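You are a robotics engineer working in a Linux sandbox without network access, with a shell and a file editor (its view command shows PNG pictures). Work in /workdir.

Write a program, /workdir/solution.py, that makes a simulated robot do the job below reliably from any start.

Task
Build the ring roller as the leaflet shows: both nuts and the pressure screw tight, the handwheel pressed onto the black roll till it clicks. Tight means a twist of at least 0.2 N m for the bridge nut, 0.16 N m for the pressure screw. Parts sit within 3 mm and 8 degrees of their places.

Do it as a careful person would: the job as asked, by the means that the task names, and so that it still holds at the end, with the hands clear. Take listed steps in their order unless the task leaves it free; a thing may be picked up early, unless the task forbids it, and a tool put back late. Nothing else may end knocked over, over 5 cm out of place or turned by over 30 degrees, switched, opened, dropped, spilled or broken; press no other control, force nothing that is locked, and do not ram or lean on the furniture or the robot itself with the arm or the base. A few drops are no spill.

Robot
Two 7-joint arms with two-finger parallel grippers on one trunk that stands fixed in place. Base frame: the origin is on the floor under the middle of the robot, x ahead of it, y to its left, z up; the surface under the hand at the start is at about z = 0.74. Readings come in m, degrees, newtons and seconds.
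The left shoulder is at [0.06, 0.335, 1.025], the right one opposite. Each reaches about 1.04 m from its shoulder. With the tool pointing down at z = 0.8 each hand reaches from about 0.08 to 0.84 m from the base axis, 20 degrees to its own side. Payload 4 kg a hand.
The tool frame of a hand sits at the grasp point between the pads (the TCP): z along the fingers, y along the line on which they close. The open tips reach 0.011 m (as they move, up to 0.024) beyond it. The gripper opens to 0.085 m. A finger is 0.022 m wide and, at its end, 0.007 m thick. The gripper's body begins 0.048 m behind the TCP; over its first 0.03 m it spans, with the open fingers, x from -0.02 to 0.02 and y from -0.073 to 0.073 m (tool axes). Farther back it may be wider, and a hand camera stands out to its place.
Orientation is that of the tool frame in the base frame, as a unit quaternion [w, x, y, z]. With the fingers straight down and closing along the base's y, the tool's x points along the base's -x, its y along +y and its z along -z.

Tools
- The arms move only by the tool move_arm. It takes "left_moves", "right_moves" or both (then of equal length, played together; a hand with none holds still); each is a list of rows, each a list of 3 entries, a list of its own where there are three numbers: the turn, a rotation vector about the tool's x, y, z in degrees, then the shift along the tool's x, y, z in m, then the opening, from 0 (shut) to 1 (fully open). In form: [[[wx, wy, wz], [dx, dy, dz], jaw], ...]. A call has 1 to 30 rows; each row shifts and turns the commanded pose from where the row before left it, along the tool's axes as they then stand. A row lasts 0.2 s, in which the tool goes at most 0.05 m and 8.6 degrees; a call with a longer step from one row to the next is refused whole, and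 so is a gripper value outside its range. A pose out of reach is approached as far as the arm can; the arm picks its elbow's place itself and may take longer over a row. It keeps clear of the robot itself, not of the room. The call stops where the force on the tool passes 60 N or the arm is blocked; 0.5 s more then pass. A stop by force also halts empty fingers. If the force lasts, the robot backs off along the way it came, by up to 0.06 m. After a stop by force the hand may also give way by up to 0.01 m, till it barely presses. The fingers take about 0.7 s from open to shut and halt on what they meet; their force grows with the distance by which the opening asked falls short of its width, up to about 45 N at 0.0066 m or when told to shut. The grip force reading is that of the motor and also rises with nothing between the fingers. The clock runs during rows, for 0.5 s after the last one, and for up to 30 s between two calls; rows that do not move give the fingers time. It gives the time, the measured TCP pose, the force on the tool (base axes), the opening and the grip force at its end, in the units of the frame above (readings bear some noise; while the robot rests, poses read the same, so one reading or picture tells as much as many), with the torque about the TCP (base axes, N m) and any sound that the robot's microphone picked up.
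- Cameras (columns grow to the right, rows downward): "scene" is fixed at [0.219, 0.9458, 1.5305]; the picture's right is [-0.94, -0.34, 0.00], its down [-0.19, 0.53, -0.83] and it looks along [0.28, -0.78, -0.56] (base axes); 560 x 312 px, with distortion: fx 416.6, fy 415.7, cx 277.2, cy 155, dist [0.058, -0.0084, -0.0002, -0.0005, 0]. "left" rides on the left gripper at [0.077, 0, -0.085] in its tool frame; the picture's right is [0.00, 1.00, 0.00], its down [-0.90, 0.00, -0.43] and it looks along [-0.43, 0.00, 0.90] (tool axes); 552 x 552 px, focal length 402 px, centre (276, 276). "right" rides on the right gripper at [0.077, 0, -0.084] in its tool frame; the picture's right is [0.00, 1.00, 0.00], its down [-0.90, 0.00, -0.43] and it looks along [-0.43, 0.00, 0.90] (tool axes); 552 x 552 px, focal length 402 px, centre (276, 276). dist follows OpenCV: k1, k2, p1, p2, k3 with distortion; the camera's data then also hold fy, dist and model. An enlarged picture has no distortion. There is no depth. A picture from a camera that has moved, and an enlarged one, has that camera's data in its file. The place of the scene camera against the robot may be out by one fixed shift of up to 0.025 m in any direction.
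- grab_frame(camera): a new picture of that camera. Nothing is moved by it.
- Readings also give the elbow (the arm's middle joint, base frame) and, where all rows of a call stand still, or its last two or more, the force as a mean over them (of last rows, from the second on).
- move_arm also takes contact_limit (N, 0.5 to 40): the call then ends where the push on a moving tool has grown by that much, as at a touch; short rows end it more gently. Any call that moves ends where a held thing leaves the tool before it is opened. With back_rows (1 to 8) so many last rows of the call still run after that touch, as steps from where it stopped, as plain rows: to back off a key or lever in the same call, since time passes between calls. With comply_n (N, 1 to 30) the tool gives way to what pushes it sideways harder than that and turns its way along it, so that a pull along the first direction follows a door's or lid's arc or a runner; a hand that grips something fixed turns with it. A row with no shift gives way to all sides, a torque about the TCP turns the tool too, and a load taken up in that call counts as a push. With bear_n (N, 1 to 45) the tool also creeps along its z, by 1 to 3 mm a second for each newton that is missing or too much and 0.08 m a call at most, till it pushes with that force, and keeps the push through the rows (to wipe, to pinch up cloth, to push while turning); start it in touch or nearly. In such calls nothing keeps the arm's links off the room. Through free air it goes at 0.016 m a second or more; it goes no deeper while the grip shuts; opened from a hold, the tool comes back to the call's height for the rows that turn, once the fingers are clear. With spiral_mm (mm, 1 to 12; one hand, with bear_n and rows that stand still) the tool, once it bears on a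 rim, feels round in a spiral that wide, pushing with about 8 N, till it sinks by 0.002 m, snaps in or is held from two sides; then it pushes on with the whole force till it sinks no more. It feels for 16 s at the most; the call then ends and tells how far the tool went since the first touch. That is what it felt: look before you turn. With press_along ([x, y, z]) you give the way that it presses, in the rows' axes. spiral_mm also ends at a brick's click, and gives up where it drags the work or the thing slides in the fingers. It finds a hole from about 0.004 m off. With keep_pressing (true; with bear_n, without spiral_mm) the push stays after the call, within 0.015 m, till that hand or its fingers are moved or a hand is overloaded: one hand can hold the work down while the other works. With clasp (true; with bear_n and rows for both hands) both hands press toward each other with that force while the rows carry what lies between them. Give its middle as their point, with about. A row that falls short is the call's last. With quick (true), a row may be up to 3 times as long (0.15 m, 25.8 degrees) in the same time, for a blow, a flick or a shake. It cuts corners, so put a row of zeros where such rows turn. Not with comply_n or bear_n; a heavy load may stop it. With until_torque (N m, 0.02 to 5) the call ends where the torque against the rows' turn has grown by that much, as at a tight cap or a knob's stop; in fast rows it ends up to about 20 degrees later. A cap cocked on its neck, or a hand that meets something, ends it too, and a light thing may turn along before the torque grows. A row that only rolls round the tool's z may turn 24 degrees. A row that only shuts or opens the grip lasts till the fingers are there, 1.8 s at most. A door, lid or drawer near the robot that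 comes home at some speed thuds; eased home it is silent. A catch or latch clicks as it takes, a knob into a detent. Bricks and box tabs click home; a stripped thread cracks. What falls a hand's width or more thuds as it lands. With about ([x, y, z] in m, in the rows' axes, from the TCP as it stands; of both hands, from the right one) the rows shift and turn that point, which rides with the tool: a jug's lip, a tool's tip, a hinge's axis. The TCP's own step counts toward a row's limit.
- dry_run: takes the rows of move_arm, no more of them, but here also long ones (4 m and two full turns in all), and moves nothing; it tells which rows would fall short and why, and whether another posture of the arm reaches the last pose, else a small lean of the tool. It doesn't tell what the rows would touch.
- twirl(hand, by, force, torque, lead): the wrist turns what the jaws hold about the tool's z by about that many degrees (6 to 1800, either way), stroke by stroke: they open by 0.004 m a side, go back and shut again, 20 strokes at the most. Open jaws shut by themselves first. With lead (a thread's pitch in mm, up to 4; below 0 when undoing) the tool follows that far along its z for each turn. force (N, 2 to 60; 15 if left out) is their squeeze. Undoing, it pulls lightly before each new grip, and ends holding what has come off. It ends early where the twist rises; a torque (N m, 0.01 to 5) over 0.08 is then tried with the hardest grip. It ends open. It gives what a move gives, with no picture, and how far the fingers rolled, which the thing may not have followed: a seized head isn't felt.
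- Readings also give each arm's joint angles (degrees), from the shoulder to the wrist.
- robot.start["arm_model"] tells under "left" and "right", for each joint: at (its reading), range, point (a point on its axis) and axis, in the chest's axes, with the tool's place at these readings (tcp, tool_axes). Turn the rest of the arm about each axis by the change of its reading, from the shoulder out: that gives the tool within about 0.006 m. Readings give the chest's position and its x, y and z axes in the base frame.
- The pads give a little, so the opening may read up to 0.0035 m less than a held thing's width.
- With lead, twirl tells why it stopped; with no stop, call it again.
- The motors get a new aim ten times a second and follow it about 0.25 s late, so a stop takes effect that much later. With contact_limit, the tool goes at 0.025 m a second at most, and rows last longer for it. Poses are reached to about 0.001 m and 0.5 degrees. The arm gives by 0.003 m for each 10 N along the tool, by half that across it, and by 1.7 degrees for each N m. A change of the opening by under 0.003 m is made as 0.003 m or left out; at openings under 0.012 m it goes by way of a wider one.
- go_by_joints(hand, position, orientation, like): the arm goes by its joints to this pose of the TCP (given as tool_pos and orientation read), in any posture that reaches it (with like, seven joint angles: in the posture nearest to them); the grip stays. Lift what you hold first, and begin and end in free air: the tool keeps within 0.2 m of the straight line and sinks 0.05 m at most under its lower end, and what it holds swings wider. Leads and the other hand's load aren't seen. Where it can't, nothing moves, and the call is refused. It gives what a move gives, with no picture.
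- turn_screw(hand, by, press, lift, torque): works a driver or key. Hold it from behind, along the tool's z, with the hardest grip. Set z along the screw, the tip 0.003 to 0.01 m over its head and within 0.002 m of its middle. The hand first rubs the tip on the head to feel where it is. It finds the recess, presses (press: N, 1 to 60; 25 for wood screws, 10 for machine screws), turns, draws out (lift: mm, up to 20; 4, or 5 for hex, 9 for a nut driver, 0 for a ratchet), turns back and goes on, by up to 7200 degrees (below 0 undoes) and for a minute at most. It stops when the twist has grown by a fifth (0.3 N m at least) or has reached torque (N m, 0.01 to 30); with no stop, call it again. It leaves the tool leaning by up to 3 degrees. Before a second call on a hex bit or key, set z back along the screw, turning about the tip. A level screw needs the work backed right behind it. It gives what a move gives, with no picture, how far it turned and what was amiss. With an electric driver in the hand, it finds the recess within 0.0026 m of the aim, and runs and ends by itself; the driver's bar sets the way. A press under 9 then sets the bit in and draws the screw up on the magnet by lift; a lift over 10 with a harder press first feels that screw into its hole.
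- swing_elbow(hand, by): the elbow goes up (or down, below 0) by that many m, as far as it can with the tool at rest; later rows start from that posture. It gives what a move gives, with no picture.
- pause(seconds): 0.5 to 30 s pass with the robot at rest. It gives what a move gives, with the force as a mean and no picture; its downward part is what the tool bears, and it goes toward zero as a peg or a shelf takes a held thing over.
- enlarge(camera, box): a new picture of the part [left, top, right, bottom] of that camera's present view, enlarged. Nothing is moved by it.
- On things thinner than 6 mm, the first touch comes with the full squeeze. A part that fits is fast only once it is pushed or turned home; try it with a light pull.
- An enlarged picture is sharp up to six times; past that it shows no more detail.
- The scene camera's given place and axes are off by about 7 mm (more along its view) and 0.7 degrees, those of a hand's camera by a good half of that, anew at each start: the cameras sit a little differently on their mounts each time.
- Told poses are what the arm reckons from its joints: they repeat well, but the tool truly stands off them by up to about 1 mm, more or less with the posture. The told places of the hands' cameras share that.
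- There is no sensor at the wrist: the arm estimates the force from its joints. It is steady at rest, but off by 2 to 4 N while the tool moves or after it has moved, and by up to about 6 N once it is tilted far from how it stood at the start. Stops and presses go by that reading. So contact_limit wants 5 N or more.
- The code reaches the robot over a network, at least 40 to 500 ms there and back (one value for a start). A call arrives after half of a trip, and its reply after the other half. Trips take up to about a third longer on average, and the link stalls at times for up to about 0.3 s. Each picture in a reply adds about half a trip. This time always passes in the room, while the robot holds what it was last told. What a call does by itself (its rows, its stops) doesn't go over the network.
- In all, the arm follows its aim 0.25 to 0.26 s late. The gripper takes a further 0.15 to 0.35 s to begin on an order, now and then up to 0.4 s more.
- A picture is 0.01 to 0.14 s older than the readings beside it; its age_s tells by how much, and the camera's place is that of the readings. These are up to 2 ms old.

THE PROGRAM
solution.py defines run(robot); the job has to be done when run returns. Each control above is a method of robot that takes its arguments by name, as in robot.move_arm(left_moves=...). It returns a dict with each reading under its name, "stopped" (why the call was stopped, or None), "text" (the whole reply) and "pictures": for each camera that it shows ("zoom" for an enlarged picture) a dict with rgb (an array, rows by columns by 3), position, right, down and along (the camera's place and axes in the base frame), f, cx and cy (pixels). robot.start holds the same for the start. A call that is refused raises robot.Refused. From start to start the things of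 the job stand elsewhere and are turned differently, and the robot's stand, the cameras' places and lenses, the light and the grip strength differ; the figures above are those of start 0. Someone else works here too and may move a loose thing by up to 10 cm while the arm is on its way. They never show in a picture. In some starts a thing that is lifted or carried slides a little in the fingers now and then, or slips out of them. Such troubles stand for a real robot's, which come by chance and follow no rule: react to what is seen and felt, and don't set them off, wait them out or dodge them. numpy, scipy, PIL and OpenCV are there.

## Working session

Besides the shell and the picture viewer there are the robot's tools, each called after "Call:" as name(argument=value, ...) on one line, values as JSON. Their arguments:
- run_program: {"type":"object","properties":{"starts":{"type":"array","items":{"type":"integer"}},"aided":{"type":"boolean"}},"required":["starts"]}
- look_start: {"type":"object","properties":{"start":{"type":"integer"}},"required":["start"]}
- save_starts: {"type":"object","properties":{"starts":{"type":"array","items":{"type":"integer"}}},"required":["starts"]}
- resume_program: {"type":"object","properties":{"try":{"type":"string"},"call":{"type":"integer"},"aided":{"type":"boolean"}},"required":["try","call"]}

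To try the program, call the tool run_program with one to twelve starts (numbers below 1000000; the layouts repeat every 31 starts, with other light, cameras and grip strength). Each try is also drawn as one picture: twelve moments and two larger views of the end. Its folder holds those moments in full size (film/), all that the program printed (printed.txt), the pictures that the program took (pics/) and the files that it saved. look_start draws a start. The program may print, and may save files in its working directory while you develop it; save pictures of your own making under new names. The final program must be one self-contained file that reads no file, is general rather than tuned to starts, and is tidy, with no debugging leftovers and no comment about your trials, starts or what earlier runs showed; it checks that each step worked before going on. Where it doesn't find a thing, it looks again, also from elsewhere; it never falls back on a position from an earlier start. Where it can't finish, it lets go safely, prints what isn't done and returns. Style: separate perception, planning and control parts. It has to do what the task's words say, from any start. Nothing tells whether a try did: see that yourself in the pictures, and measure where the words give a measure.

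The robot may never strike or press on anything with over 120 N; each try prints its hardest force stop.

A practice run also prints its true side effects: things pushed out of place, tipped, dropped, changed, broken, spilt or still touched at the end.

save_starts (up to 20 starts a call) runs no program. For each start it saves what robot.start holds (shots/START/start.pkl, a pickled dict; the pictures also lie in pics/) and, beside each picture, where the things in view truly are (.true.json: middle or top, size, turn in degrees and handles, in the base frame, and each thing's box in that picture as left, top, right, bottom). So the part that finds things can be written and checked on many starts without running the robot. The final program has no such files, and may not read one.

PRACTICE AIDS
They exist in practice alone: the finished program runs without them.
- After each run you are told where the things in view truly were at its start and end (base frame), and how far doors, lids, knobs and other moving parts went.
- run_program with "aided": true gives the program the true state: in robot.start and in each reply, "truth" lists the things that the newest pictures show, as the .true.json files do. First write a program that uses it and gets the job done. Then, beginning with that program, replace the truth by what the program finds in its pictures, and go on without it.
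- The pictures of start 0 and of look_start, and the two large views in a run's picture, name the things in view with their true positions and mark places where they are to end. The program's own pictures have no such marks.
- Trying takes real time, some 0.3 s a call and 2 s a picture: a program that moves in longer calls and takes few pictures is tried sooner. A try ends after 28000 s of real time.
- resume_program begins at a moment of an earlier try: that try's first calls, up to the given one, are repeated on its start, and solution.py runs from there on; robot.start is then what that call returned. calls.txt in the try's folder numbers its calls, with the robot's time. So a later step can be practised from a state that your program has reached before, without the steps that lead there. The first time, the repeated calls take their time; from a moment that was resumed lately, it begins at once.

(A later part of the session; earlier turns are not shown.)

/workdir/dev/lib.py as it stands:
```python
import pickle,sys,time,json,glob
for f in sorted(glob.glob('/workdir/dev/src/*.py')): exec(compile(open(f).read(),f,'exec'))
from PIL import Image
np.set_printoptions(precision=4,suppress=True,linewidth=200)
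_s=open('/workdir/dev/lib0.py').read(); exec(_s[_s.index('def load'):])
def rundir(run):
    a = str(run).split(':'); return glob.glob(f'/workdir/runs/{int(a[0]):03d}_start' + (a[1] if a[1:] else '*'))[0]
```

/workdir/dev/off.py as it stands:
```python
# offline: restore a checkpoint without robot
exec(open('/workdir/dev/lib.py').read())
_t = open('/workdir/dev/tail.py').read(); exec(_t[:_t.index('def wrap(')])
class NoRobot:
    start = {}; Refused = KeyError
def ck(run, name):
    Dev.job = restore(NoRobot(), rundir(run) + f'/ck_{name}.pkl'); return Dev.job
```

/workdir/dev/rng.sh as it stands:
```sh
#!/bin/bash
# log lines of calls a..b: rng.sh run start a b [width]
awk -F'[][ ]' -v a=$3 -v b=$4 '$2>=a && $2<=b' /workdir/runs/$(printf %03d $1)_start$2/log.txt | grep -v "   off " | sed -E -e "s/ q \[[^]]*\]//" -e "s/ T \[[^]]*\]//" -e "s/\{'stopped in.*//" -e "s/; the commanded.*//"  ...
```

View /workdir/dev/m1.png

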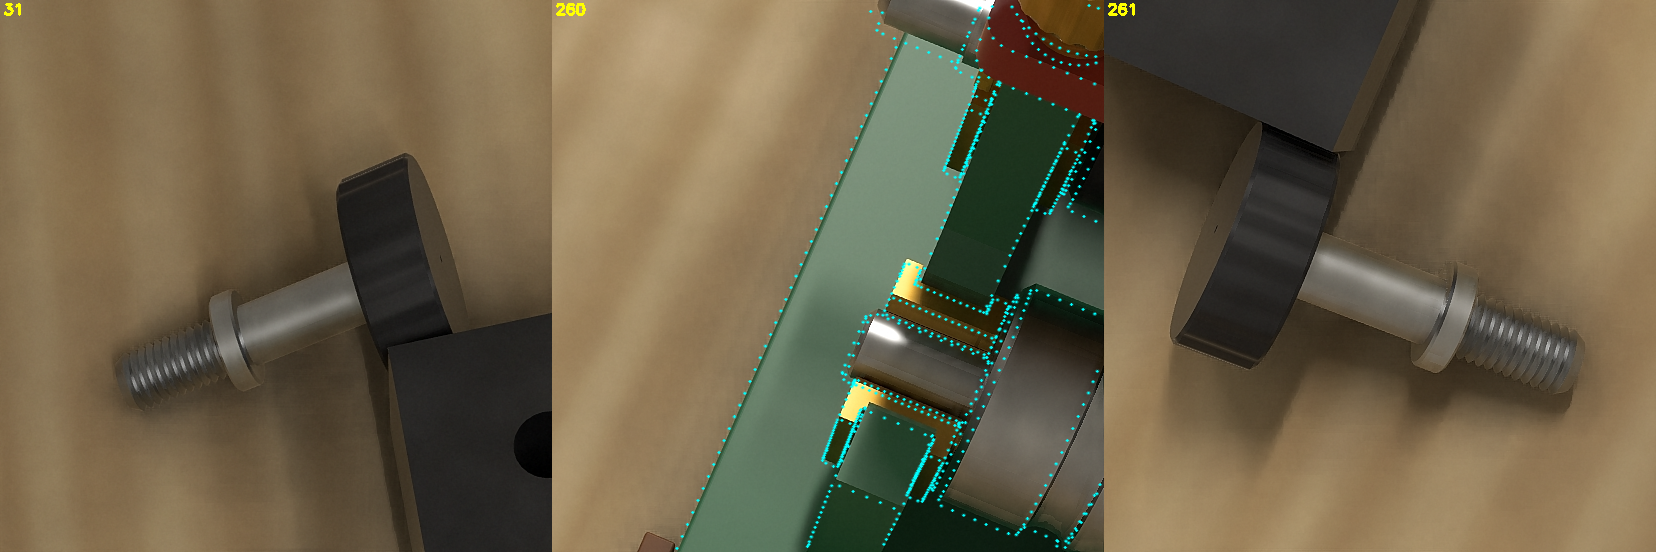

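```bash
cd /workdir && dev/rng.sh 19 43 74 152 170 | grep -v -E "locate_host|locate_seated|grab_frame|enlarge" | awk 'NR<=75'
```

```text
[74 170s] CHECKPOINT back right block calls 74 real 316
[74 170s] fill back right block True (56.3s)
[74 170s] LEG bearing block left cost 4.0 w 19 from [-216.64 0.51 0. ] z[0. 0. 1.] x[-0.99 0.16 0. ] to front left block tilts 0 0
[75 174s] move_arm l 9 p [0.6027, 0.2271, 0.8461] F [-0.6, -0.2, -1.0] w 0.0501 
[76 174s] locate v76 0.87 bearing block moved [-0.03 0.55 -0. ] 0.1d | truth bearing block d[-0.35 0.29 0.03] tilt 0/0 (0.1s)
[77 178s] move_arm l 7 {'contact_limit': 9} p [0.6025, 0.228, 0.775] F [0.4, 0.6, -0.3] w 0.0353 
[78 180s] move_arm l 1 p [0.6029, 0.2281, 0.7754] F [0.8, 0.9, -0.7] w 0.0188 
[79 182s] move_arm l 2 p [0.6033, 0.229, 0.801] F [-1.2, -1.1, -2.7] w 0.0176 
[80 183s] move_arm l 30 p [0.6032, 0.228, 0.8065] F [-1.2, 2.3, -1.7] w 0.0 stopped in row 1 (left hand): the held thing left the tool
[80 183s] PRINT front left block: the bearing block slipped out of the fingers
[81 186s] move_arm l 7 p [0.6149, 0.2323, 1.0292] F [-0.6, 0.8, -0.7] w 0.0848 
[83 186s] recognise v83 0.82 bearing block [-220.21 2.41 0. ] z[0. 0. 1.] x[-0.99 0.11 0. ] | truth bearing block d[0.43 0.38 0.03] tilt 0/0 (0.5s)
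[83 186s] LEG bearing block left cost 4.0 w 19 from [-220.21 2.41 0. ] z[0. 0. 1.] x[-0.99 0.11 0. ] to front left block tilts 0 0
[84 191s] move_arm l 6 p [0.6039, 0.2317, 0.8463] F [-1.9, 1.3, -2.0] w 0.0501 
[85 191s] locate v85 0.85 bearing block moved [-0.03 0.21 -0. ] 0.1d | truth bearing block d[0.4 0.59 0.03] tilt 0/0 (0.1s)
[86 196s] move_arm l 7 {'contact_limit': 9} p [0.605, 0.2314, 0.7768] F [-0.4, 1.1, 1.0] w 0.0347 
[87 197s] move_arm l 1 p [0.605, 0.2316, 0.7772] F [-0.6, 1.4, 1.1] w 0.0188 
[88 199s] move_arm l 2 p [0.6043, 0.2319, 0.8019] F [-1.8, 3.4, -2.8] w 0.0188 
[89 201s] move_arm l 29 p [0.6004, 0.1815, 0.8437] F [-1.9, 2.2, -0.3] w 0.0 stopped in row 10 (left hand): the held thing left the tool
[89 201s] PRINT front left block: the bearing block slipped out of the fingers
[90 204s] move_arm l 7 p [0.5089, 0.2393, 1.0146] F [0.4, 0.3, -1.0] w 0.0851 
[92 204s] recognise v92 0.79 bearing block [-185.73 -0.97 0. ] z[0. 0. 1.] x[-0.82 -0.58 0. ] | truth bearing block d[-0.54 0.79 0.03] tilt 0/0 (0.5s)
[92 204s] LEG bearing block left cost 4.0 w 19 from [-185.73 -0.97 0. ] z[0. 0. 1.] x[-0.82 -0.58 0. ] to front left block tilts 0 0
[93 210s] move_arm l 7 p [0.6023, 0.1974, 0.8477] F [0.1, 0.7, -0.3] w 0.0504 
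[94 210s] locate v94 0.85 bearing block moved [ 0.28 0.18 -0. ] 0.0d | truth bearing block d[-0.25 0.97 0.03] tilt 0/0 (0.1s)
[95 214s] move_arm l 8 {'contact_limit': 9} p [0.6019, 0.1974, 0.7765] F [-1.2, 1.9, -1.9] w 0.0353 
[96 216s] move_arm l 1 p [0.6027, 0.1973, 0.7769] F [-1.7, 2.2, 0.9] w 0.0188 
[97 218s] move_arm l 2 p [0.6036, 0.1971, 0.8011] F [-0.8, 1.3, -0.2] w 0.0188 
[98 224s] move_arm l 24 p [0.5782, 0.0534, 0.8429] F [0.1, 0.4, -0.5] w 0.0188 
[99 224s] locate_in_hand v99 0.79 tool-d [ 0.94 -0. -0.6 ] [0.12 0.02 0.5 ] (1.0s)
[100 226s] move_arm l 1 p [0.5786, 0.0528, 0.8335] F [-2.1, -0.6, -0.2] w 0.0188 
[101 231s] move_arm l 17 {'contact_limit': 7} p [0.5785, 0.053, 0.8029] F [-0.1, 3.8, 3.2] w 0.0188 
[101 231s] insert short 0.6 (31.5s)
[102 233s] move_arm l 4 p [0.5784, 0.0529, 0.8482] F [-1.0, 0.0, -0.8] w 0.0272 
[103 233s] CHECKPOINT front left block calls 103 real 438
[103 233s] fill front left block True (122.5s)
[103 233s] LEG bearing block left cost 3.3 w 19 from [-398.44 -181.33 0. ] z[0. 0. 1.] x[-0.35 -0.94 0. ] to front right block tilts 10 10
[104 239s] move_arm l 17 p [0.4281, 0.3968, 0.8482] F [-0.2, 2.1, -0.6] w 0.0501 
[105 239s] locate v105 0.83 bearing block moved [0.39 0.38 0. ] 0.0d | truth bearing block d[-0.07 0.31 0.03] tilt 0/0 (0.1s)
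[106 243s] move_arm l 8 {'contact_limit': 9} p [0.4162, 0.4003, 0.778] F [0.4, 1.1, -1.3] w 0.0353 
[107 245s] move_arm l 1 p [0.4166, 0.4002, 0.7784] F [0.3, 1.1, -1.1] w 0.0188 
[108 246s] move_arm l 2 p [0.4169, 0.4002, 0.8038] F [-2.1, 0.3, 0.1] w 0.0188 
[109 250s] move_arm l 20 p [0.5938, 0.0155, 0.9162] F [0.9, 1.2, 0.1] w 0.0 stopped in row 15 (left hand): the held thing left the tool
[109 250s] PRINT front right block: the bearing block slipped out of the fingers
[110 252s] move_arm l 6 p [0.5509, 0.0933, 1.015] F [0.1, -0.1, -0.2] w 0.0801 
[112 252s] recognise v112 0.36 bearing block [ 24.63 -19.93 61.2 ] z[-0.07 0.97 0.24] x[ 0.13 0.24 -0.96] | truth roller frame d[ -9.2 -24.07 0.58] tilt 76/0 (17.6s)
[112 252s] LEG bearing block right cost 10.8 w 19 from [-19.33 124.16 0. ] z[0. 0. 1.] x[ 0.18 0.98 -0. ] to front right block tilts 10 10
[113 272s] move_arm l 18 p [0.3364, 0.5616, 1.0505] F [-1.9, 0.8, -2.4] w 0.0848 
[114 276s] move_arm r 12 p [0.7136, 0.038, 0.8452] F [2.2, 0.3, -0.3] w 0.0504 
[115 276s] locate v115 0.79 bearing block moved [-0.48 0.1 -0. ] 0.1d | truth bearing block d[-0.17 -0.23 0.03] tilt 0/0 (0.1s)
[116 280s] move_arm r 7 {'contact_limit': 9} p [0.7253, 0.0372, 0.777] F [3.7, -0.6, 0.2] w 0.0353 
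[117 282s] move_arm r 1 p [0.7252, 0.0373, 0.7773] F [3.7, -0.5, 0.1] w 0.0188 
[118 283s] move_arm r 2 p [0.7251, 0.0372, 0.8023] F [2.3, 1.8, -0.5] w 0.0188 
[119 288s] move_arm r 19 p [0.5834, -0.0427, 0.844] F [2.8, 0.2, -0.3] w 0.0188 
[120 288s] locate_in_hand v120 0.46 tool-d [-0.2 0.22 -0.78] [-0.05 -0.05 -0.64] (0.9s)
[121 290s] move_arm r 1 p [0.5831, -0.0434, 0.8343] F [2.1, -1.5, -0.7] w 0.0188 
[122 295s] move_arm r 17 {'contact_limit': 7} p [0.5834, -0.0431, 0.8064] F [1.9, -1.5, 1.9] w 0.0188 stopped in row 17 (right hand): the force on the tool changed by as 
[123 297s] move_arm r 3 p [0.5829, -0.0429, 0.843] F [3.3, -0.4, -1.1] w 0.0188 
[124 297s] locate_in_hand v124 0.49 tool-d [0.52 0.46 0.15] [-0.31 -0.19 -0.1 ] (0.9s)
[125 299s] move_arm r 1 p [0.5834, -0.0426, 0.8354] F [2.5, -0.1, -0.3] w 0.0188 
[126 304s] move_arm r 17 {'contact_limit': 7} p [0.5831, -0.0435, 0.8062] F [1.5, -1.8, 4.1] w 0.0188 
[127 312s] move_arm r 2 {'bear_n': 10, 'spiral_mm': 3, 'press_along': [-0.18458741759400604, 0.0069734490974793315, 0.9827913594826009]} p [0.5841, -0.043, 0.8062] F [1.2
[128 314s] move_arm r 3 p [0.5845, -0.043, 0.8427] F [1.5, -0.7, -1.5] w 0.0188 
[129 314s] locate_in_hand v129 0.58 tool-d [-0.36 -0.15 -0.11] [-0.29 0.23 -0.25] (0.9s)
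[130 316s] move_arm r 1 p [0.5833, -0.0434, 0.8345] F [3.0, -0.2, -0.3] w 0.0188 
[131 321s] move_arm r 17 {'contact_limit': 7} p [0.5829, -0.0433, 0.8066] F [2.5, -0.6, 1.3] w 0.0188 stopped in row 17 (right hand): the force on the tool changed by as 
[132 338s] move_arm r 2 {'bear_n': 10, 'spiral_mm': 3, 'press_along': [-0.1743929203254267, 0.012748447126501822, 0.984593614866677]} p [0.5827, -0.0435, 0.8059] F [4.3, 
[133 340s] move_arm r 3 p [0.5802, -0.0432, 0.8364] F [2.0, -0.7, -1.1] w 0.0188 
[134 340s] locate_in_hand v134 0.50 tool-d [ 0.26 -0.02 -0.06] [ 0.27 0.11 -0.06] (0.9s)
[135 342s] move_arm r 1 p [0.5831, -0.0436, 0.8355] F [3.1, -0.7, -1.0] w 0.0188 
[136 347s] move_arm r 17 {'contact_limit': 7} p [0.5832, -0.0429, 0.8063] F [0.0, -1.0, 4.9] w 0.0188 
[137 364s] move_arm r 2 {'bear_n': 10, 'spiral_mm': 3, 'press_along': [-0.17755445225017616, 0.008618837745791197, 0.9840732351415973]} p [0.5828, -0.0435, 0.8056] F [2.8
[137 364s] insert short 3.1 (299.7s)
[138 366s] move_arm r 4 p [0.5815, -0.0494, 0.8467] F [2.3, -1.8, -0.8] w 0.0272 
[140 370s] move_arm r 6 p [0.5662, -0.0653, 0.8973] F [2.4, -0.2, 0.0] w 0.0848 
```

```bash
cd /workdir && dev/rng.sh 19 56 260 272 220; grep -h -B3 "slipped" runs/01[6-9]*/log.txt | grep -E "move_arm" | grep -v "held thing" | awk '{print $4,$5,$6}' | sort | uniq -c | sort -rn | head -3
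```

```text
[260 840s] move_arm r 7 {'contact_limit': 9} p [0.5305, -0.4428, 0.8982] F [-0.3, 0.5, -0.5] w 0.0444 
[261 858s] twirl r 0 {'by': 1260, 'force': 20, 'torque': 0.35000000000000003, 'lead': 1.25} p [0.5313, -0.4426, 0.8983] F [0.3, 0.8, -1.6] w 0.0407 the twist at the wrist rose to the torque asked for {'fingers rolled': 1
[262 859s] move_arm r 1 p [0.5309, -0.4429, 0.9331] F [0.6, 2.1, -0.9] w 0.0407 
[263 859s] locate_host v263 0.89 frame d [-0.11 0.03 -0.11] [-0.01 -0.02 0.03] (0.2s)
[263 859s] locate_seated v263 bridge nut 0.82 short 1.3 (0.2s)
[263 859s] CHECKPOINT front nut calls 263 real 2165
[263 859s] fill front nut True (719.4s)
[263 859s] LEG pressure screw right cost 10.6 w 34 from [ 308.98 -161.28 4.34] z[ 0.9 -0.35 0.26] x[ 0.25 -0.06 -0.97] to pressure screw tilts 18 60
[264 865s] move_arm r 17 p [0.1887, -0.6253, 0.8481] F [-0.9, 1.6, -1.5] w 0.05 
[265 865s] recognise v265 0.63 pressure screw [ 309.32 -160.81 4.34] z[ 0.9 -0.35 0.26] x[ 0.25 -0.06 -0.97] | truth pressure screw d[-0.04 -0.16 -0.12] tilt 75/75 (0.8s)
[265 865s] locate v265 0.61 pressure screw moved [-0.01 -0.59 0. ] 0.2d | truth pressure screw d[-0.2 -0.17 -0.12] tilt 75/75 (1.0s)
[266 870s] move_arm r 7 {'contact_limit': 9} p [0.1992, -0.6087, 0.7817] F [0.7, -0.2, -0.1] w 0.05 
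[267 871s] move_arm r 1 p [0.1991, -0.6086, 0.7816] F [0.8, -0.7, -0.2] w 0.034 
[268 873s] move_arm r 2 p [0.1993, -0.6082, 0.8063] F [-2.0, 0.2, -0.8] w 0.0 stopped in row 2 (right hand): the held thing left the tool
[268 873s] PRINT pressure screw: the pressure screw slipped out of the fingers
[269 874s] move_arm r 8 p [0.1994, -0.6084, 0.8158] F [-0.7, 0.3, -1.5] w 0.0 stopped in row 1 (right hand): the held thing left the tool
[270 876s] move_arm r 10 p [0.1226, -0.6093, 1.0165] F [-0.4, 0.2, 1.8] w 0.0851 
[272 880s] move_arm r 8 p [0.3564, -0.6757, 1.0145] F [-0.7, 0.7, 0.7] w 0.0851 
     10 l 2 p
      3 r 2 p
      3 l 1 p
```

```bash
cd /workdir && cat dev/fake.py; python3 dev/views.py p 19:43 111 112 120 141 153 154 2>&1 | tail -1; ls runs/019_start43/v01[45]*
```

```text
# kinematic dry run of the whole job with perfect perception: fake.py layout...
exec(open('/workdir/dev/off.py').read())
NAMES = {'bearing block': BLOCK, 'idler roll': IDLER, 'drive roll': DRIVE, 'pressure yoke': YOKE, 'bridge plate': PLATE, 'bridge nut': NUT, 'pressure screw': SCREW}
def layout(s, rng, shuffle):
    real = sorted(glob.glob(f'/workdir/runs/*_start{s}/ck_survey.pkl'))
    if real:
        b = bench_from(pickle.load(open(real[-1], 'rb'))['bench']); F = b.origin
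        b.parts = [p for p in b.parts if p.kind not in (IDLER, DRIVE)] + [Part(k, F @ at(x, 59, 24) @ TO_FRONT) for k, x in ((IDLER, 195), (IDLER, 275), (DRIVE, 355))]
        for p in b.parts: c = apply(p.pose, p.kind.shape.corners); p.pose = moved(p.pose, Z * max(0, -(c - b.floor(c, .004))[:, 2].min()))
        return b
    F = true_frame(s % 31); b = Bench(F); b.leaflet = F @ shift(0, .2, TABLE_LEVEL); things = {}
    for f in glob.glob(f'/workdir/shots/{s % 31}/**/*.true.json', recursive=True):
        T = json.load(open(f)); T = T['things'] if isinstance(T, dict) else T
        for t in T:
            if t['name'] in NAMES: things[(t['name'], *t['centre'])] = t
    b.parts = [Part(IDLER, F @ at(195, 59, 24) @ TO_FRONT), Part(IDLER, F @ at(275, 59, 24) @ TO_FRONT), Part(DRIVE, F @ at(355, 59, 24) @ TO_FRONT),
               Part(WHEEL, F @ at(370, -105, 29) @ TO_BACK)]
    for t in things.values():
        k = NAMES[t['name']]
        if k in (IDLER, DRIVE) or shuffle: continue
        rest = min(k.rests, key=lambda r: abs(angle_between(r[:3, 2], Z) - t['tilt']) + 100 * abs(np.ptp(apply(r, k.shape.corners)[:, 2]) - np.ptp(t['foot_top_z'])))
        p = rested(k.shape, turn(Z, t['yaw']) @ rest, np.r_[t['centre'][:2], .74])
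        if BOARD.gap(apply(inverse(F) @ p, k.shape.corners) * (1, 1, 0) - .005 * Z).min() < 0: p = moved(p, .01 * Z)
        b.parts.append(Part(k, p))
    for k in b.missing():
        while 1:
            p = apply(F, (rng.uniform(.1, .45) if k is SCREW else rng.uniform(-.42, .05), rng.uniform(-.15, .1), 0))
            if all(np.linalg.norm((apply(o.pose, o.kind.shape.middle) - p)[:2]) > o.kind.shape.radius + k.shape.radius + .015 for o in b.parts) and (np.abs(apply(inverse(F), p)[:2]) > np.array([.11, .075]) + k.shape.radius).any(): break
        b.parts.append(Part(k, rested(k.shape, turn(Z, rng.uniform(0, 360)) @ (k.rests[0] if rng.random() > .15 * shuffle else k.rests[rng.integers(len(k.rests))]), p)))
    return b
class Fake:
    Refused = KeyError
    def __init__(s, start): s.start = start; s.t = 0; s.w = 0
    def reply(s, h, stopped=None, **more):
        T = h.cmd; q = Rotation.from_matrix(T[:3, :3]).as_quat()
        return {h.side + '_tool_pos': T[:3, 3], h.side + '_orientation': np.roll(q, 1), h.side + '_width': h.w, h.side + '_joint angles': np.degrees(h.q), 'stopped': stopped, **more}
    def move_arm(s, **k):
        h = s.hands['right_moves' in k]; stopped = None
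        for w, d, jaw in k[h.side + '_moves']:
            assert np.linalg.norm(w) < 8.6 and np.linalg.norm(d) < .05, (w, d)
            T = h.cmd @ pose_of(rotation_of(np.radians(w)), d); tr = h.arm.track(h.q, [T]); s.t += .2
            if not tr: stopped = 'blocked'; s.out.append('BLOCKED'); break
            h.cmd, h.q, h.w = T, tr[0], jaw * .085 if jaw else s.w
        s.t += 1
        snap = False
        if k.get('contact_limit', 0) > 15:
            T, P, A = h.arm.chain(h.q); f = -J.bench.origin[:3, 1]
            L = np.array([[A[j] @ np.cross(T[:3, 3] - P[j], f), A[j] @ np.cross(T[:3, 2], -HAND_MOMENT * Z)] for j in (4, 5)])
            fmax = ((9 - np.sign(L[:, 0]) * L[:, 1]) / np.abs(L[:, 0])).min(); snap = fmax > 30
            if k['contact_limit'] == 16: s.out.append(f'{fmax:.0f}N')
        return s.reply(h, stopped, **({'heard': 'snap'} if snap else {}))
    def solve(s, h, T, q2):
        def miss(q):
            A = h.arm.chain(q)[0]; return np.r_[vector_of(T @ inverse(A)), (A - T)[:3, 3], .02 * (q[2] - q2), .001 * (q - h.q)]
        h.q = least_squares(miss, h.q).x
    def swing_elbow(s, hand, by):
        h = s.hands[hand == 'right']; top = h.arm.chain(h.arm.posture(h.cmd))[1][3, 2]
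        for q2 in np.linspace(h.q[2], 0, 12)[1:]:
            if h.arm.chain(h.q)[1][3, 2] < top - .008: s.solve(h, h.cmd, q2)
        return s.reply(h)
    def twirl(s, hand, **k):
        h = s.hands[hand == 'right']; s.n = getattr(s, 'n', 0) + 1; sg = 1 if hand == 'right' else -1
        for q2 in np.linspace(h.q[2], sg * max(.62 * h.q[3], .6), 21)[1:]:
            h.cmd = h.cmd @ turn(Z, 205 / 20); h.q = h.q.copy(); h.q[6] -= sg * np.radians(205 / 20); s.solve(h, h.cmd, q2)
        if s.n % 2 == 0:
            back = np.random.uniform(150, 210); h.cmd = h.cmd @ turn(Z, -back); h.q[6] += sg * np.radians(back); s.solve(h, h.cmd, h.q[2])
        return s.reply(h, 'rose to the torque' if s.n % 2 == 0 else None)
Hand.view = lambda *a: 1
locate = lambda v, b, p: (1, p.pose); locate_in_hand = lambda v, p, t: (1, p.pose); locate_host = lambda v, b, s: b.host(s); locate_seated = lambda *a: (1, 0)
Scout.search = Scout.look_at = Scout.lose = lambda *a: None
def ready(s):
    for h in s.hands: h.calibrated = True
    return s.hands
Scout.get_ready = ready
_take = Fitter.take
def take(s, hand, part, leg):
    R.w = leg.width; R.out.append(f'{part.kind.name.split()[-1][:2]}{hand.side[0].upper()}{leg.cost:.0f}' + ('' if leg.goal.seat else '>') + (f'@{angle_between(leg.end[:3, 2], -Z):.0f}:{hand.arm.wrist_load(leg.end[None], 45 * s.bench.origin[:3, 1])[0]:.1f}' if part.kind is WHEEL else f'@{angle_between(leg.tool[:3, 2], -Z):.0f}/{angle_between(leg.end[:3, 2], -Z):.0f}s{angle_between((leg.tool @ CAMERA_IN_TOOL)[:3, 3] - apply(part.pose, (0, 0, .051)), part.pose[:3, 2]):.0f}' if part.kind is SCREW else '')); _take(s, hand, part, leg)
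Fitter.take = take
_print = print
def print(*a): R.out.append('[' + str(a[0]).split(': ')[1][4:] + ']')
def one(s):
    global R, J
    R = Fake(pickle.load(open(f'/workdir/shots/{s % 31}/start.pkl', 'rb'))); R.out = []; rd = dict(R.start)
    R.hands = [Hand(R, side, rd) for side in ('left', 'right')]
    for h in R.hands: h.cmd, h.q, h.w = h.pose, h.joints, .085
    J = Dev.job = Fitter(Scout(Mover(R.hands, layout(s, np.random.default_rng(s), s > 30)))); t = time.time()
    skip = int(os.environ.get('SKIP', 0))
    for seat in LEAFLET_STEPS[:skip]: p = J.bench.loose(seat.kind)[0]; p.pose, p.seat = J.bench.host(seat) @ seat.place, seat
    ok = all(J.fill(seat) for seat in LEAFLET_STEPS[skip:]); J.finish()
    _print(s, 'OK' if ok else 'FAIL', f'{R.t:.0f}s cpu {time.time() - t:.0f}', ' '.join(R.out), flush=True)
if __name__ == '__main__':
    for s in sys.argv[1:]: one(int(s))
FileNotFoundError: [Errno 2] No such file or directory: '/workdir/runs/019_start43/v0153.pkl'
runs/019_start43/v0141.pkl
runs/019_start43/v0143.pkl
runs/019_start43/v0148.pkl
runs/019_start43/v0152.pkl
runs/019_start43/v0154.pkl
runs/019_start43/v0155.pkl
runs/019_start43/v0156.pkl
runs/019_start43/v0158.pkl
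runs/019_start43/v0159.pkl
```

```bash
cd /workdir && cat dev/src/25_find.py
```

```text
def tones(view):
    """For each pixel how much redder than green and greener than blue it is, and how light."""
    logs = np.log(cv2.GaussianBlur(view.rgb.astype(np.float32), (0, 0), 1.0) + 8)
    return (logs[..., 0] - logs[..., 1] - view.tint[0], logs[..., 1] - logs[..., 2] - view.tint[1],
            logs.mean(2))


def colour_mask(view, colour):
    red, yellow, light = tones(view)
    if colour == "green":
        return (red < -0.25) & (yellow > 0.2 - 0.2 * (red + 0.6) * (red < -0.6))
    if colour == "yellow":
        return (yellow > 0.5) & (red > -0.1) & (red < 0.9 * yellow)
    if colour == "red":
        return (red > 0.36) & (yellow < 0.12 + 0.3 * red)
    return (red + yellow < 0.18 + 0.1 * (light < 4.2)) & (red > -0.2)


def board_tint(view, origin):
    """The camera's colour cast, from the bare wood before the frame."""
    spots = np.array(list(itertools.product(np.arange(-0.2, 0.2, 0.005),
                                            np.arange(-0.18, 0.12, 0.005), [0])))
    pixels = view.project(apply(origin, spots))
    columns, rows = pixels[view.shows(pixels)].astype(int).T
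    red, yellow, light = (tone[rows, columns] for tone in tones(view))
    wood = (red > 0) & (red < 0.3) & (yellow > 0.15) & (yellow < 0.45) & (light > 4.5)
    if wood.sum() < 100:
        return view.tint
    return view.tint + np.median([red[wood], yellow[wood]], axis=1) - (0.14, 0.27)


def blobs(view, mask, level, least_area):
    """The patches of a mask as (middle pixel, radius in pixels), the largest first."""
    joined = cv2.morphologyEx(mask.astype(np.uint8), cv2.MORPH_OPEN, np.ones((2, 2)))
    joined = cv2.morphologyEx(joined, cv2.MORPH_CLOSE, np.ones((5, 5)))
    _, _, stats, _ = cv2.connectedComponentsWithStats(joined)
    found = []
    for left, top, width, height, area in sorted(stats[1:].tolist(), key=lambda row: -row[4]):
        middle = np.array([left + width / 2, top + height / 2])
        if area > max(least_area * view.scale(view.at_height(middle, level)) ** 2, 30):
            found.append((middle, np.hypot(width, height) / 2))
    return found


def match_outlines(view, likeness, solid, poses, roam):
    """Slides the solid from each pose, level and by up to roam pixels, to where its silhouette
    best covers what looks like it (likeness, 0 to 1). Gives (contrast, pose), best first."""
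    middle = apply(poses[0], solid.middle)
    step = max(1, int(solid.radius * view.scale(middle) / 22))
    size = view.size // step
    small = np.nan_to_num(likeness[:size[1] * step, :size[0] * step], nan=0.3)
    small = cv2.resize(small.astype(np.float32), size, interpolation=cv2.INTER_AREA)
    half, roam = int(1.3 * solid.radius * view.scale(middle) / step) + 5, int(roam / step) + 2
    results = []
    for pose in poses:
        middle = apply(pose, solid.middle)
        pixel = view.project(middle)
        corner = np.round(pixel / step).astype(int) - half
        inside = view.silhouette(solid, pose, step, corner, (2 * half, 2 * half))
        ring = (cv2.dilate(inside.astype(np.uint8), np.ones((7, 7))) > 0) & ~inside
        kernel = (inside / max(inside.sum(), 1) - ring / max(ring.sum(), 1)).astype(np.float32)
        area = cv2.warpAffine(small, np.c_[np.eye(2), roam - corner], (2 * (half + roam),) * 2,
                              borderValue=0.3)
        _, contrast, _, best = cv2.minMaxLoc(cv2.matchTemplate(area, kernel, cv2.TM_CCORR))
        there = view.at_height(pixel + (np.array(best) - roam) * step, middle[2])
        results.append((contrast, moved(pose, there - middle)))
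    return sorted(results, key=lambda result: -result[0])


def find_frame(view, level):
    """The frame's rough pose in a view, its y away from the robot, and how well it matches."""
    green = colour_mask(view, "green")
    likeness = np.where(view.covered(), 0.3, green)
    best = 0.0, None
    for middle, radius in blobs(view, green, level, (50 * MM) ** 2)[:4]:
        pose = shift(*view.at_height(middle, level + 0.03)[:2], level)
        for yaws, roam in ((range(0, 180, 12), 0.06), (range(-12, 13, 3), 0.02), ((-2, 0, 2), 0.01)):
            contrast, pose = match_outlines(view, likeness, FRAME.shape,
                                            [pose @ turn(Z, yaw) for yaw in yaws],
                                            roam * view.scale(pose[:3, 3]))[0]
        if contrast > best[0]:
            best = contrast, pose @ turn(Z, 180 * (pose[:2, 1] @ pose[:2, 3] < 0))
    return best


def sight_frame(view, bench):
    """The frame's pose as a camera shows it that may sit askew, and the share of its edges."""
    contrast, rough = find_frame(view, bench.origin[2, 3])
    others = [(part.kind.shape, part.pose) for part in bench.parts]
    return max((fit_pose(FRAME.shape, guess, [view], WIDE_SEARCH, others, give=(3, 0.012))
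                for guess in [bench.origin] + [rough] * (contrast > LIKELY)), key=lambda fit: fit[1])


def calibrate(sightings, pose, leeway):
    """Finds how a hand's camera sits on its mount, and the frame's pose.

    sightings are (view, frame as seen), with the hand turned differently for each. The frame
    is taken to stand level on the board, and within about the leeway of the pose.
    """
    outlines = [view.edges(FRAME.shape, seen) for view, seen in sightings]
    looseness = np.r_[[0.01] * 3, [0.007] * 3, 0.003, 0.003, 3 * leeway, leeway, leeway, 0.6 * MM,
                      np.tile([0.003] * 3 + [0.0012] * 3, len(sightings))]

    def misses(values):
        mount, motion, *slacks = (small_motion(six) for six in values.reshape(-1, 6))
        found = [values / looseness]
        for slack, (view, _), (points, pixels, normals) in zip(slacks, sightings, outlines):
            local = apply(inverse(view.told @ mount @ slack) @ pose @ motion, points)
            found.append(np.sum((view.pixels(local) - pixels) * normals, 1) / view.scale(pose[:3, 3]) / MM)
        return np.concatenate(found)

    values = least_squares(misses, np.zeros(len(looseness)), x_scale=MM, max_nfev=12).x
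    found = pose @ small_motion(values[6:12])
    return small_motion(values[:6]), righted(found, found[:3, 2], found[:3, 3])


def find_leaflet(view, bench):
    """The pose of the leaflet behind the frame, by its white margin against the table, and
    the share of its edges that were found."""
    frame = [(FRAME.shape, bench.origin)]
    red = np.where(view.covered(frame), np.nan, np.clip(tones(view)[0], 0.04, 0.16))
    rim = np.array([(x, 0, 0) for x in np.linspace(-0.2, 0.2, 30)]
                   + [(x, 0, z) for x in (-0.2, 0.2) for z in np.linspace(0, 0.12, 10)])
    outward = np.array([-Z] * 30 + [-X] * 10 + [X] * 10)
    rim = rim + 0.0125 * outward * (1, 0, 0)
    inner, outer = (apply(turn(X, -30), rim + by * outward) for by in (-0.007, 0.009))
    shifts = box(np.arange(-0.12, 0.12, 0.005), np.arange(0.12, 0.32, 0.005), [TABLE_LEVEL])
    best = -np.inf, None
    for yaw in range(-20, 21, 2):
        tone = []
        for points in (inner, outer):
            pixels = view.project(apply(bench.origin, apply(turn(Z, yaw), points) + shifts[:, None]))
            columns, rows = np.clip(pixels, 0, view.size - 1).astype(int).transpose(2, 0, 1)
            tone.append(np.where(view.shows(pixels), red[rows, columns], np.nan))
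        contrast = np.nansum(tone[1] - tone[0], 1)
        if contrast.max() > best[0]:
            best = contrast.max(), bench.origin @ shift(*shifts[contrast.argmax()]) @ turn(Z, yaw)
    return fit_pose(CARD, best[1], [view], WIDE_SEARCH[2:-2], frame,
                    give=((0.1, 0.1, 3), (0.01, 0.01, 0.2 * MM)))


def lowest(shape, pose):
    return float(apply(pose, shape.corners)[:, 2].min())


def rested(shape, rotation, spot):
    """The pose of a shape so turned whose middle lies over a spot on a surface."""
    pose = moved(rotation, spot - apply(rotation, shape.middle))
    return moved(pose, Z * (spot[2] - lowest(shape, pose)))


def attitudes(kind, any_way):
    """The rotations in which a part is looked for: its rests, or all round."""
    rests = kind.rests
    if any_way:
        rests = [turn(Y, tilt) @ turn(Z, spin) for tilt in range(20, 180, 23)
                 for spin in range(0, 1 if kind.turned else 180, 30)]
    for rest in rests:
        upright = abs(rest[2, 2]) > 0.999
        span = 360 if not upright else 1 if kind.turned else 180
        for yaw in range(0, span, 20 if any_way else 12):
            yield turn(Z, yaw) @ rest


def mean_of(likeness, mask):
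    """The mean likeness of those pixels of a mask of which it is known."""
    known = likeness[mask & ~np.isnan(likeness)]
    return float(known.sum() / max(len(known), 0.2 * mask.sum(), 1))


def shade_merit(view, kind, pose):
    """How well the shade of a grey part's body, against that of its shaft, suits its kind."""
    free, light, body = ~view.covered(), view.rgb.mean(2) + 8, view.silhouette(kind.body, pose)
    areas = light[view.silhouette(kind.shape, pose) & free & ~body], light[body & free]
    if min(map(len, areas)) < 30:
        return 0.75
    shaft, body = (np.percentile(area, 75) for area in areas)
    return 1.0 if (shaft > 1.45 * body) == kind.black else 0.4


def judge(view, likeness, kind, pose, others, reaches):
    """Fits a part from a first guess. Gives a merit from 0 to 1, and the pose."""
    pose, score = fit_pose(kind.shape, pose, [view], reaches, others, give=(25, 0.012))
    inside = view.silhouette(kind.shape, pose)
    width = 2 * int(2 * MM * view.scale(pose[:3, 3])) + 3
    ring = (cv2.dilate(inside.astype(np.uint8), np.ones((width, width))) > 0) & ~inside
    coloured = max(mean_of(likeness, inside) - 0.6 * mean_of(likeness, ring), 0)
    if kind.colour == "grey":
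        coloured = min(coloured / GREY_SHARE, 1) * shade_merit(view, kind, pose)
    in_picture = view.shows(view.project(apply(pose, kind.shape.corners))).mean()
    return score * coloured * min(in_picture / 0.7, 1), pose


def levelled(view, kind, pose, others):
    """The pose fitted anew as the nearest of the part's rests, unless the view belies that."""
    up = max((variant[:3, :3] @ rest[2, :3] for rest in kind.rests
              for variant in alike(kind, pose, 180)), key=lambda up: up[2])
    if angle_between(up, Z) > 16:
        return pose
    level, score = fit_pose(kind.shape, righted(pose, up, apply(pose, kind.shape.middle)), [view],
                            NEAR_SEARCH[-6:], others, give=((0.1, 0.1, 5), 5 * MM))
    return level if score > edge_score(kind.shape, pose, [view], others) - 0.05 else pose


def settled(view, bench, kind, pose, others):
    """The levelled pose, moved along the line of sight onto the board or the table, unless the
    part lies higher, on something else."""
    pose = levelled(view, kind, pose, others)
    middle, corners = apply(pose, kind.shape.middle), apply(pose, kind.shape.corners)
    gap = (corners - bench.floor(corners, inset=4 * MM))[:, 2].min()
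    if gap > 3.5 * MM:
        return pose
    return moved(pose, view.at_height(view.project(middle), middle[2] - gap) - middle)


def likeness_to(view, colour, bench, without=()):
    """How much each pixel looks like a part of that colour that is not yet known, or like one
    of those left out. It is not a number where the fingers or glare leave that open."""
    known = view.covered(bench.coloured([colour], without), 1)
    for part in without:
        known &= ~view.silhouette(part.kind.shape, part.pose)
    mask, (red, _, light) = colour_mask(view, colour), tones(view)
    glare = ~mask & (light > 5.2) & (red < 0.07)
    return np.where(view.covered() | glare, np.nan, np.where(known, 0.3 * mask, mask))


def footings(view, bench, point):
    """The spots on which a thing may rest that is seen towards a point near the floor."""
    spots = [bench.floor(point)]
    for height in np.arange(20, 121, 25) * MM:
        spot = view.at_height(view.project(point), bench.origin[2, 3] + height + 0.012) - 0.012 * Z
        if (np.abs(apply(inverse(bench.origin), spot)[:2]) < (0.09, 0.055)).all():
            spots.append(spot)
    return spots


def recognise(view, bench, kinds, spots, radius, without=()):
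    """The part that best explains a patch of colour over one of the spots: (merit, kind, pose)."""
    likeness, others = likeness_to(view, kinds[0].colour, bench, without), bench.bodies(without)
    best = 0.0, None, None
    for any_way, spot in itertools.product((False, True), spots):
        guesses, roam = [], (0.6 * radius + 0.008) * view.scale(spot)
        for kind in kinds:
            poses = [rested(kind.shape, rotation, spot) for rotation in attitudes(kind, any_way)]
            matches = match_outlines(view, likeness, kind.shape, poses, roam)
            guesses += [(contrast, kind, pose) for contrast, pose in matches[:16]]
        guesses.sort(key=lambda guess: -guess[0])
        fits = [judge(view, likeness, kind, pose, others, NEAR_SEARCH[:4]) + (kind,)
                for contrast, kind, pose in guesses[:20] if contrast > max(0.25, guesses[0][0] - 0.2)]
        for _, pose, kind in sorted(fits, key=lambda fit: -fit[0])[:3]:
            merit, pose = judge(view, likeness, kind, pose, others, NEAR_SEARCH[2:])
            if merit > best[0] + 0.02 * any_way:
                best = merit, kind, settled(view, bench, kind, pose, others)
        if best[0] > CERTAIN:
            break
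    return best


def in_free_view(view, points, room=0.025):
    """Which points the view shows with some room to its border and the fingers."""
    free = np.pad(~view.covered(), 1).astype(np.uint8)
    room_px = cv2.distanceTransform(free, cv2.DIST_L2, 3)[1:-1, 1:-1]
    pixels = view.project(points)
    columns, rows = np.clip(pixels, 0, view.size - 1).astype(int).T
    ranges = np.linalg.norm(points - view.eye, axis=1)
    return view.shows(pixels) & (room_px[rows, columns] > room * view.f / ranges) & (ranges < 0.65)


def strange_patches(view, bench, colours=COLOURS):
    """The patches on the bench that no known thing explains: (colour, point, radius)."""
    ground, level = view.ground(bench.origin), bench.origin[2, 3] + 0.012
    free = ((ground > WORK_SPAN[0] + 0.008) & (ground < WORK_SPAN[1])).all(2)
    margin = int(2 * MM * view.scale(view.at_height(view.size / 2, level))) + 1
    patches = []
    for colour in colours:
        known = bench.coloured(COLOURS if colour == "grey" else [colour]) + [(LEAFLET, bench.leaflet)]
        mask = colour_mask(view, colour) & free & ~view.covered(known, margin)
        for middle, radius in blobs(view, mask, level, (20 * MM if colour == "grey" else 11 * MM) ** 2):
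            point = view.at_height(middle, level)
            patches.append((colour, point, radius / view.scale(point)))
    return patches


def is_gone(view, bench, part):
    """Whether the view shows a part's place, with no such part in it."""
    if not in_free_view(view, apply(part.pose, part.kind.shape.middle[None]))[0]:
        return False
    inside = view.silhouette(part.kind.shape, part.pose)
    shown = inside & ~view.covered(bench.bodies([part]), 0)
    likeness = np.nan_to_num(likeness_to(view, part.kind.colour, bench, [part]), nan=0.5)
    return shown.sum() > 0.6 * inside.sum() and likeness[shown].mean() < 0.3


def surroundings(part, margin):
    """Points round a part, for a picture that shows it with a margin."""
    corners = apply(part.pose, part.kind.shape.corners)
    return corners + margin * unit(corners - corners.mean(0))


def nearest_alike(kind, pose, like):
    """Of the poses in which a part is just as in this one, the one nearest to another."""
    return min(alike(kind, pose, 1), key=lambda variant: angle_apart(variant, like))


def locate(view, bench, part):
    """Where a loose part is now, at or near its known pose: (merit, pose)."""
    likeness, others = likeness_to(view, part.kind.colour, bench, [part]), bench.bodies([part])
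    merit, pose = judge(view, likeness, part.kind, part.pose, others, NEAR_SEARCH)
    if merit < CERTAIN and not part.caught:
        spot = np.r_[apply(part.pose, part.kind.shape.middle)[:2], lowest(part.kind.shape, part.pose)]
        other_merit, _, other = recognise(view, bench, [part.kind], [spot], 0.02, [part])
        if other_merit > merit + 0.03:
            return other_merit, nearest_alike(part.kind, other, part.pose)
    return merit, settled(view, bench, part.kind, pose, others)


def locate_in_hand(view, part, tool):
    """The pose of a held part, which may have slid or swung between the pads: (score, pose)."""
    shape, pads = part.kind.shape, tool @ shift(z=0.015)
    pose, score = fit_pose(shape, part.pose, [view], NEAR_SEARCH[1:], give=(2, 1.2 * MM))
    slides = [pads @ at(x, 0, z) @ turn(Y, angle) @ inverse(pads) @ part.pose
              for x in range(-9, 10, 3) for z in range(-6, 13, 3) for angle in range(-24, 25, 6)]
    slides.sort(key=lambda slide: -edge_score(shape, slide, [view], reach=1.5 * MM))
    fits = [fit_pose(shape, slide, [view], NEAR_SEARCH[1:], give=(2, 1.2 * MM)) for slide in slides[:6]]

    def doubt(slid):
        travel = np.linalg.norm(apply(slid, shape.middle) - apply(pose, shape.middle))
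        return min(0.04 + 0.018 * travel / MM + 0.007 * angle_apart(slid, pose), 0.25)

    slid, slid_score = max(fits, key=lambda fit: fit[1] - doubt(fit[0]))
    return (slid_score, slid) if slid_score - doubt(slid) > score else (score, pose)


def locate_host(view, bench, seat):
    """The pose of the thing that a seat belongs to, as a close view shows it; the pose that is
    known already if the view shows too little of it."""
    others = [(part.kind.shape, part.pose) for part in bench.parts if part.kind is not seat.host]
    pose, score = max((fit_pose(seat.host.shape, bench.host(seat), [view], reaches, others,
                                give=(0.5, reaches[1]))
                       for reaches in (NEAR_SEARCH, np.r_[WIDE_SEARCH[2:4], NEAR_SEARCH])),
                      key=lambda fit: fit[1])
    return pose if score > LIKELY else bench.host(seat)


def locate_seated(view, bench, part, seat, seated):
    """How far short of its seat a part stands: (merit, distance)."""
    shape, others, way = part.kind.shape, bench.bodies([part]), bench.origin[:3, :3] @ seat.way
    pose, score = max((fit_pose(shape, moved(seated, -short * way), [view], NEAR_SEARCH[-4:], others,
                                give=(0.7, 0.4 * MM)) for short in np.arange(0, seat.depth + 0.004, 1.5 * MM)),
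                      key=lambda fit: fit[1] - 0.05 * (distance(fit[0], seated) > 2 * MM))
    mask, (_, pixels, _) = view.silhouette(shape, pose), view.edges(shape, pose, others)
    shown = np.zeros(mask.shape, np.uint8)
    shown[tuple(pixels.astype(int).T[::-1])] = 1
    width = 2 * int(1.5 * MM * view.scale(pose[:3, 3])) + 1
    mask &= cv2.dilate(shown, np.ones((width, width))) > 0
    coloured = mean_of(likeness_to(view, part.kind.colour, bench, [Part(part.kind, pose), part]), mask)
    return score * min(coloured / 0.55, 1), float((seated - pose)[:3, 3] @ way)
```

```bash
cd /workdir && python3 dev/views.py p 19:43 111 112 120 141 143 152 2>&1 | tail -1; dev/rng.sh 19 43 140 160 170 | grep -v -E "move_arm"
```

```text
[141 370s] locate_host v141 0.76 frame d [-0. -0.42 0.99] [-0.02 0.15 0.09] (0.2s)
[141 370s] locate_seated v141 bearing block 0.53 short 1.6 (0.5s)
[141 370s] CHECKPOINT front right block calls 141 real 843
[141 370s] fill front right block True (404.9s)
[141 370s] LEG idler roll right cost 1.7 w 38 from [196.26 60.23 24.91] z[ 0. -1. -0.] x[ 0. 0. -1.] to left idler tilts 0 0
[143 377s] recognise v143 0.59 idler roll [196.44 60.15 24.63] z[-0. 1. 0.] x[-0. 0. -1.] | truth idler roll d[ 0.2 -0.55 0.65] tilt 90/90 (1.2s)
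[143 377s] locate v143 0.59 idler roll moved [-0.07 -0.18 -0.28] 0.0d | truth idler roll d[ 0.2 -0.55 0.65] tilt 90/90 (1.4s)
[148 390s] locate_in_hand v148 0.72 tool-d [0.41 0.58 1.87] [ 0. -0.02 -0.09] (1.1s)
[148 390s] locate_host v148 0.77 frame d [ 0.92 -0.04 0.79] [ 0.02 -0.11 0.05] (0.3s)
[150 396s] insert short 0.3 (24.4s)
[152 398s] locate_host v152 0.84 frame d [1.14 0.31 0.9 ] [ 0.06 -0.12 0.1 ] (0.3s)
[152 398s] locate_seated v152 idler roll 0.68 short -0.0 (0.5s)
[152 398s] CHECKPOINT left idler calls 152 real 909
[152 398s] fill left idler True (65.7s)
[152 398s] PRINT right idler: no idler roll is in sight and in reach
[155 404s] recognise v155 0.17 pressure screw [55.68 6.23 17.91] z[0.63 0.03 0.78] x[ 0.77 -0.16 -0.62] | truth bearing block d[-20.99 -30. 4.08] tilt 39/0 (5.8s)
[156 404s] recognise v156 0.61 idler roll [276.24 60.06 25.34] z[ 0. -1. -0.] x[-0. -0. -1.] | truth idler roll d[-0.62 -0.29 1.37] tilt 90/90 (1.8s)
[156 404s] PRINT right idler: no idler roll is in sight and in reach
[159 414s] recognise v159 0.14 pressure screw [95.73 8.89 51.51] z[0.43 0. 0.9 ] x[ 0.9 0.12 -0.43] | truth bearing block d[-17.59 -64.29 41.26] tilt 25/0 (5.6s)
[160 414s] recognise v160 0.63 idler roll [276.24 60.07 25.22] z[ 0. -1. -0.] x[-0. 0. -1.] | truth idler roll d[-0.61 -0.29 1.25] tilt 90/90 (1.7s)
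[160 414s] PRINT right idler: no idler roll is in sight and in reach
[160 414s] CHECKPOINT right idler calls 160 real 959
[160 414s] fill right idler False (49.9s)
[160 414s] PRINT Not done: right idler, back middle block, front middle block, drive roll, yoke, bridge plate, back nut, front nut, pressure screw, handwheel.
[160 414s] END real 959
```

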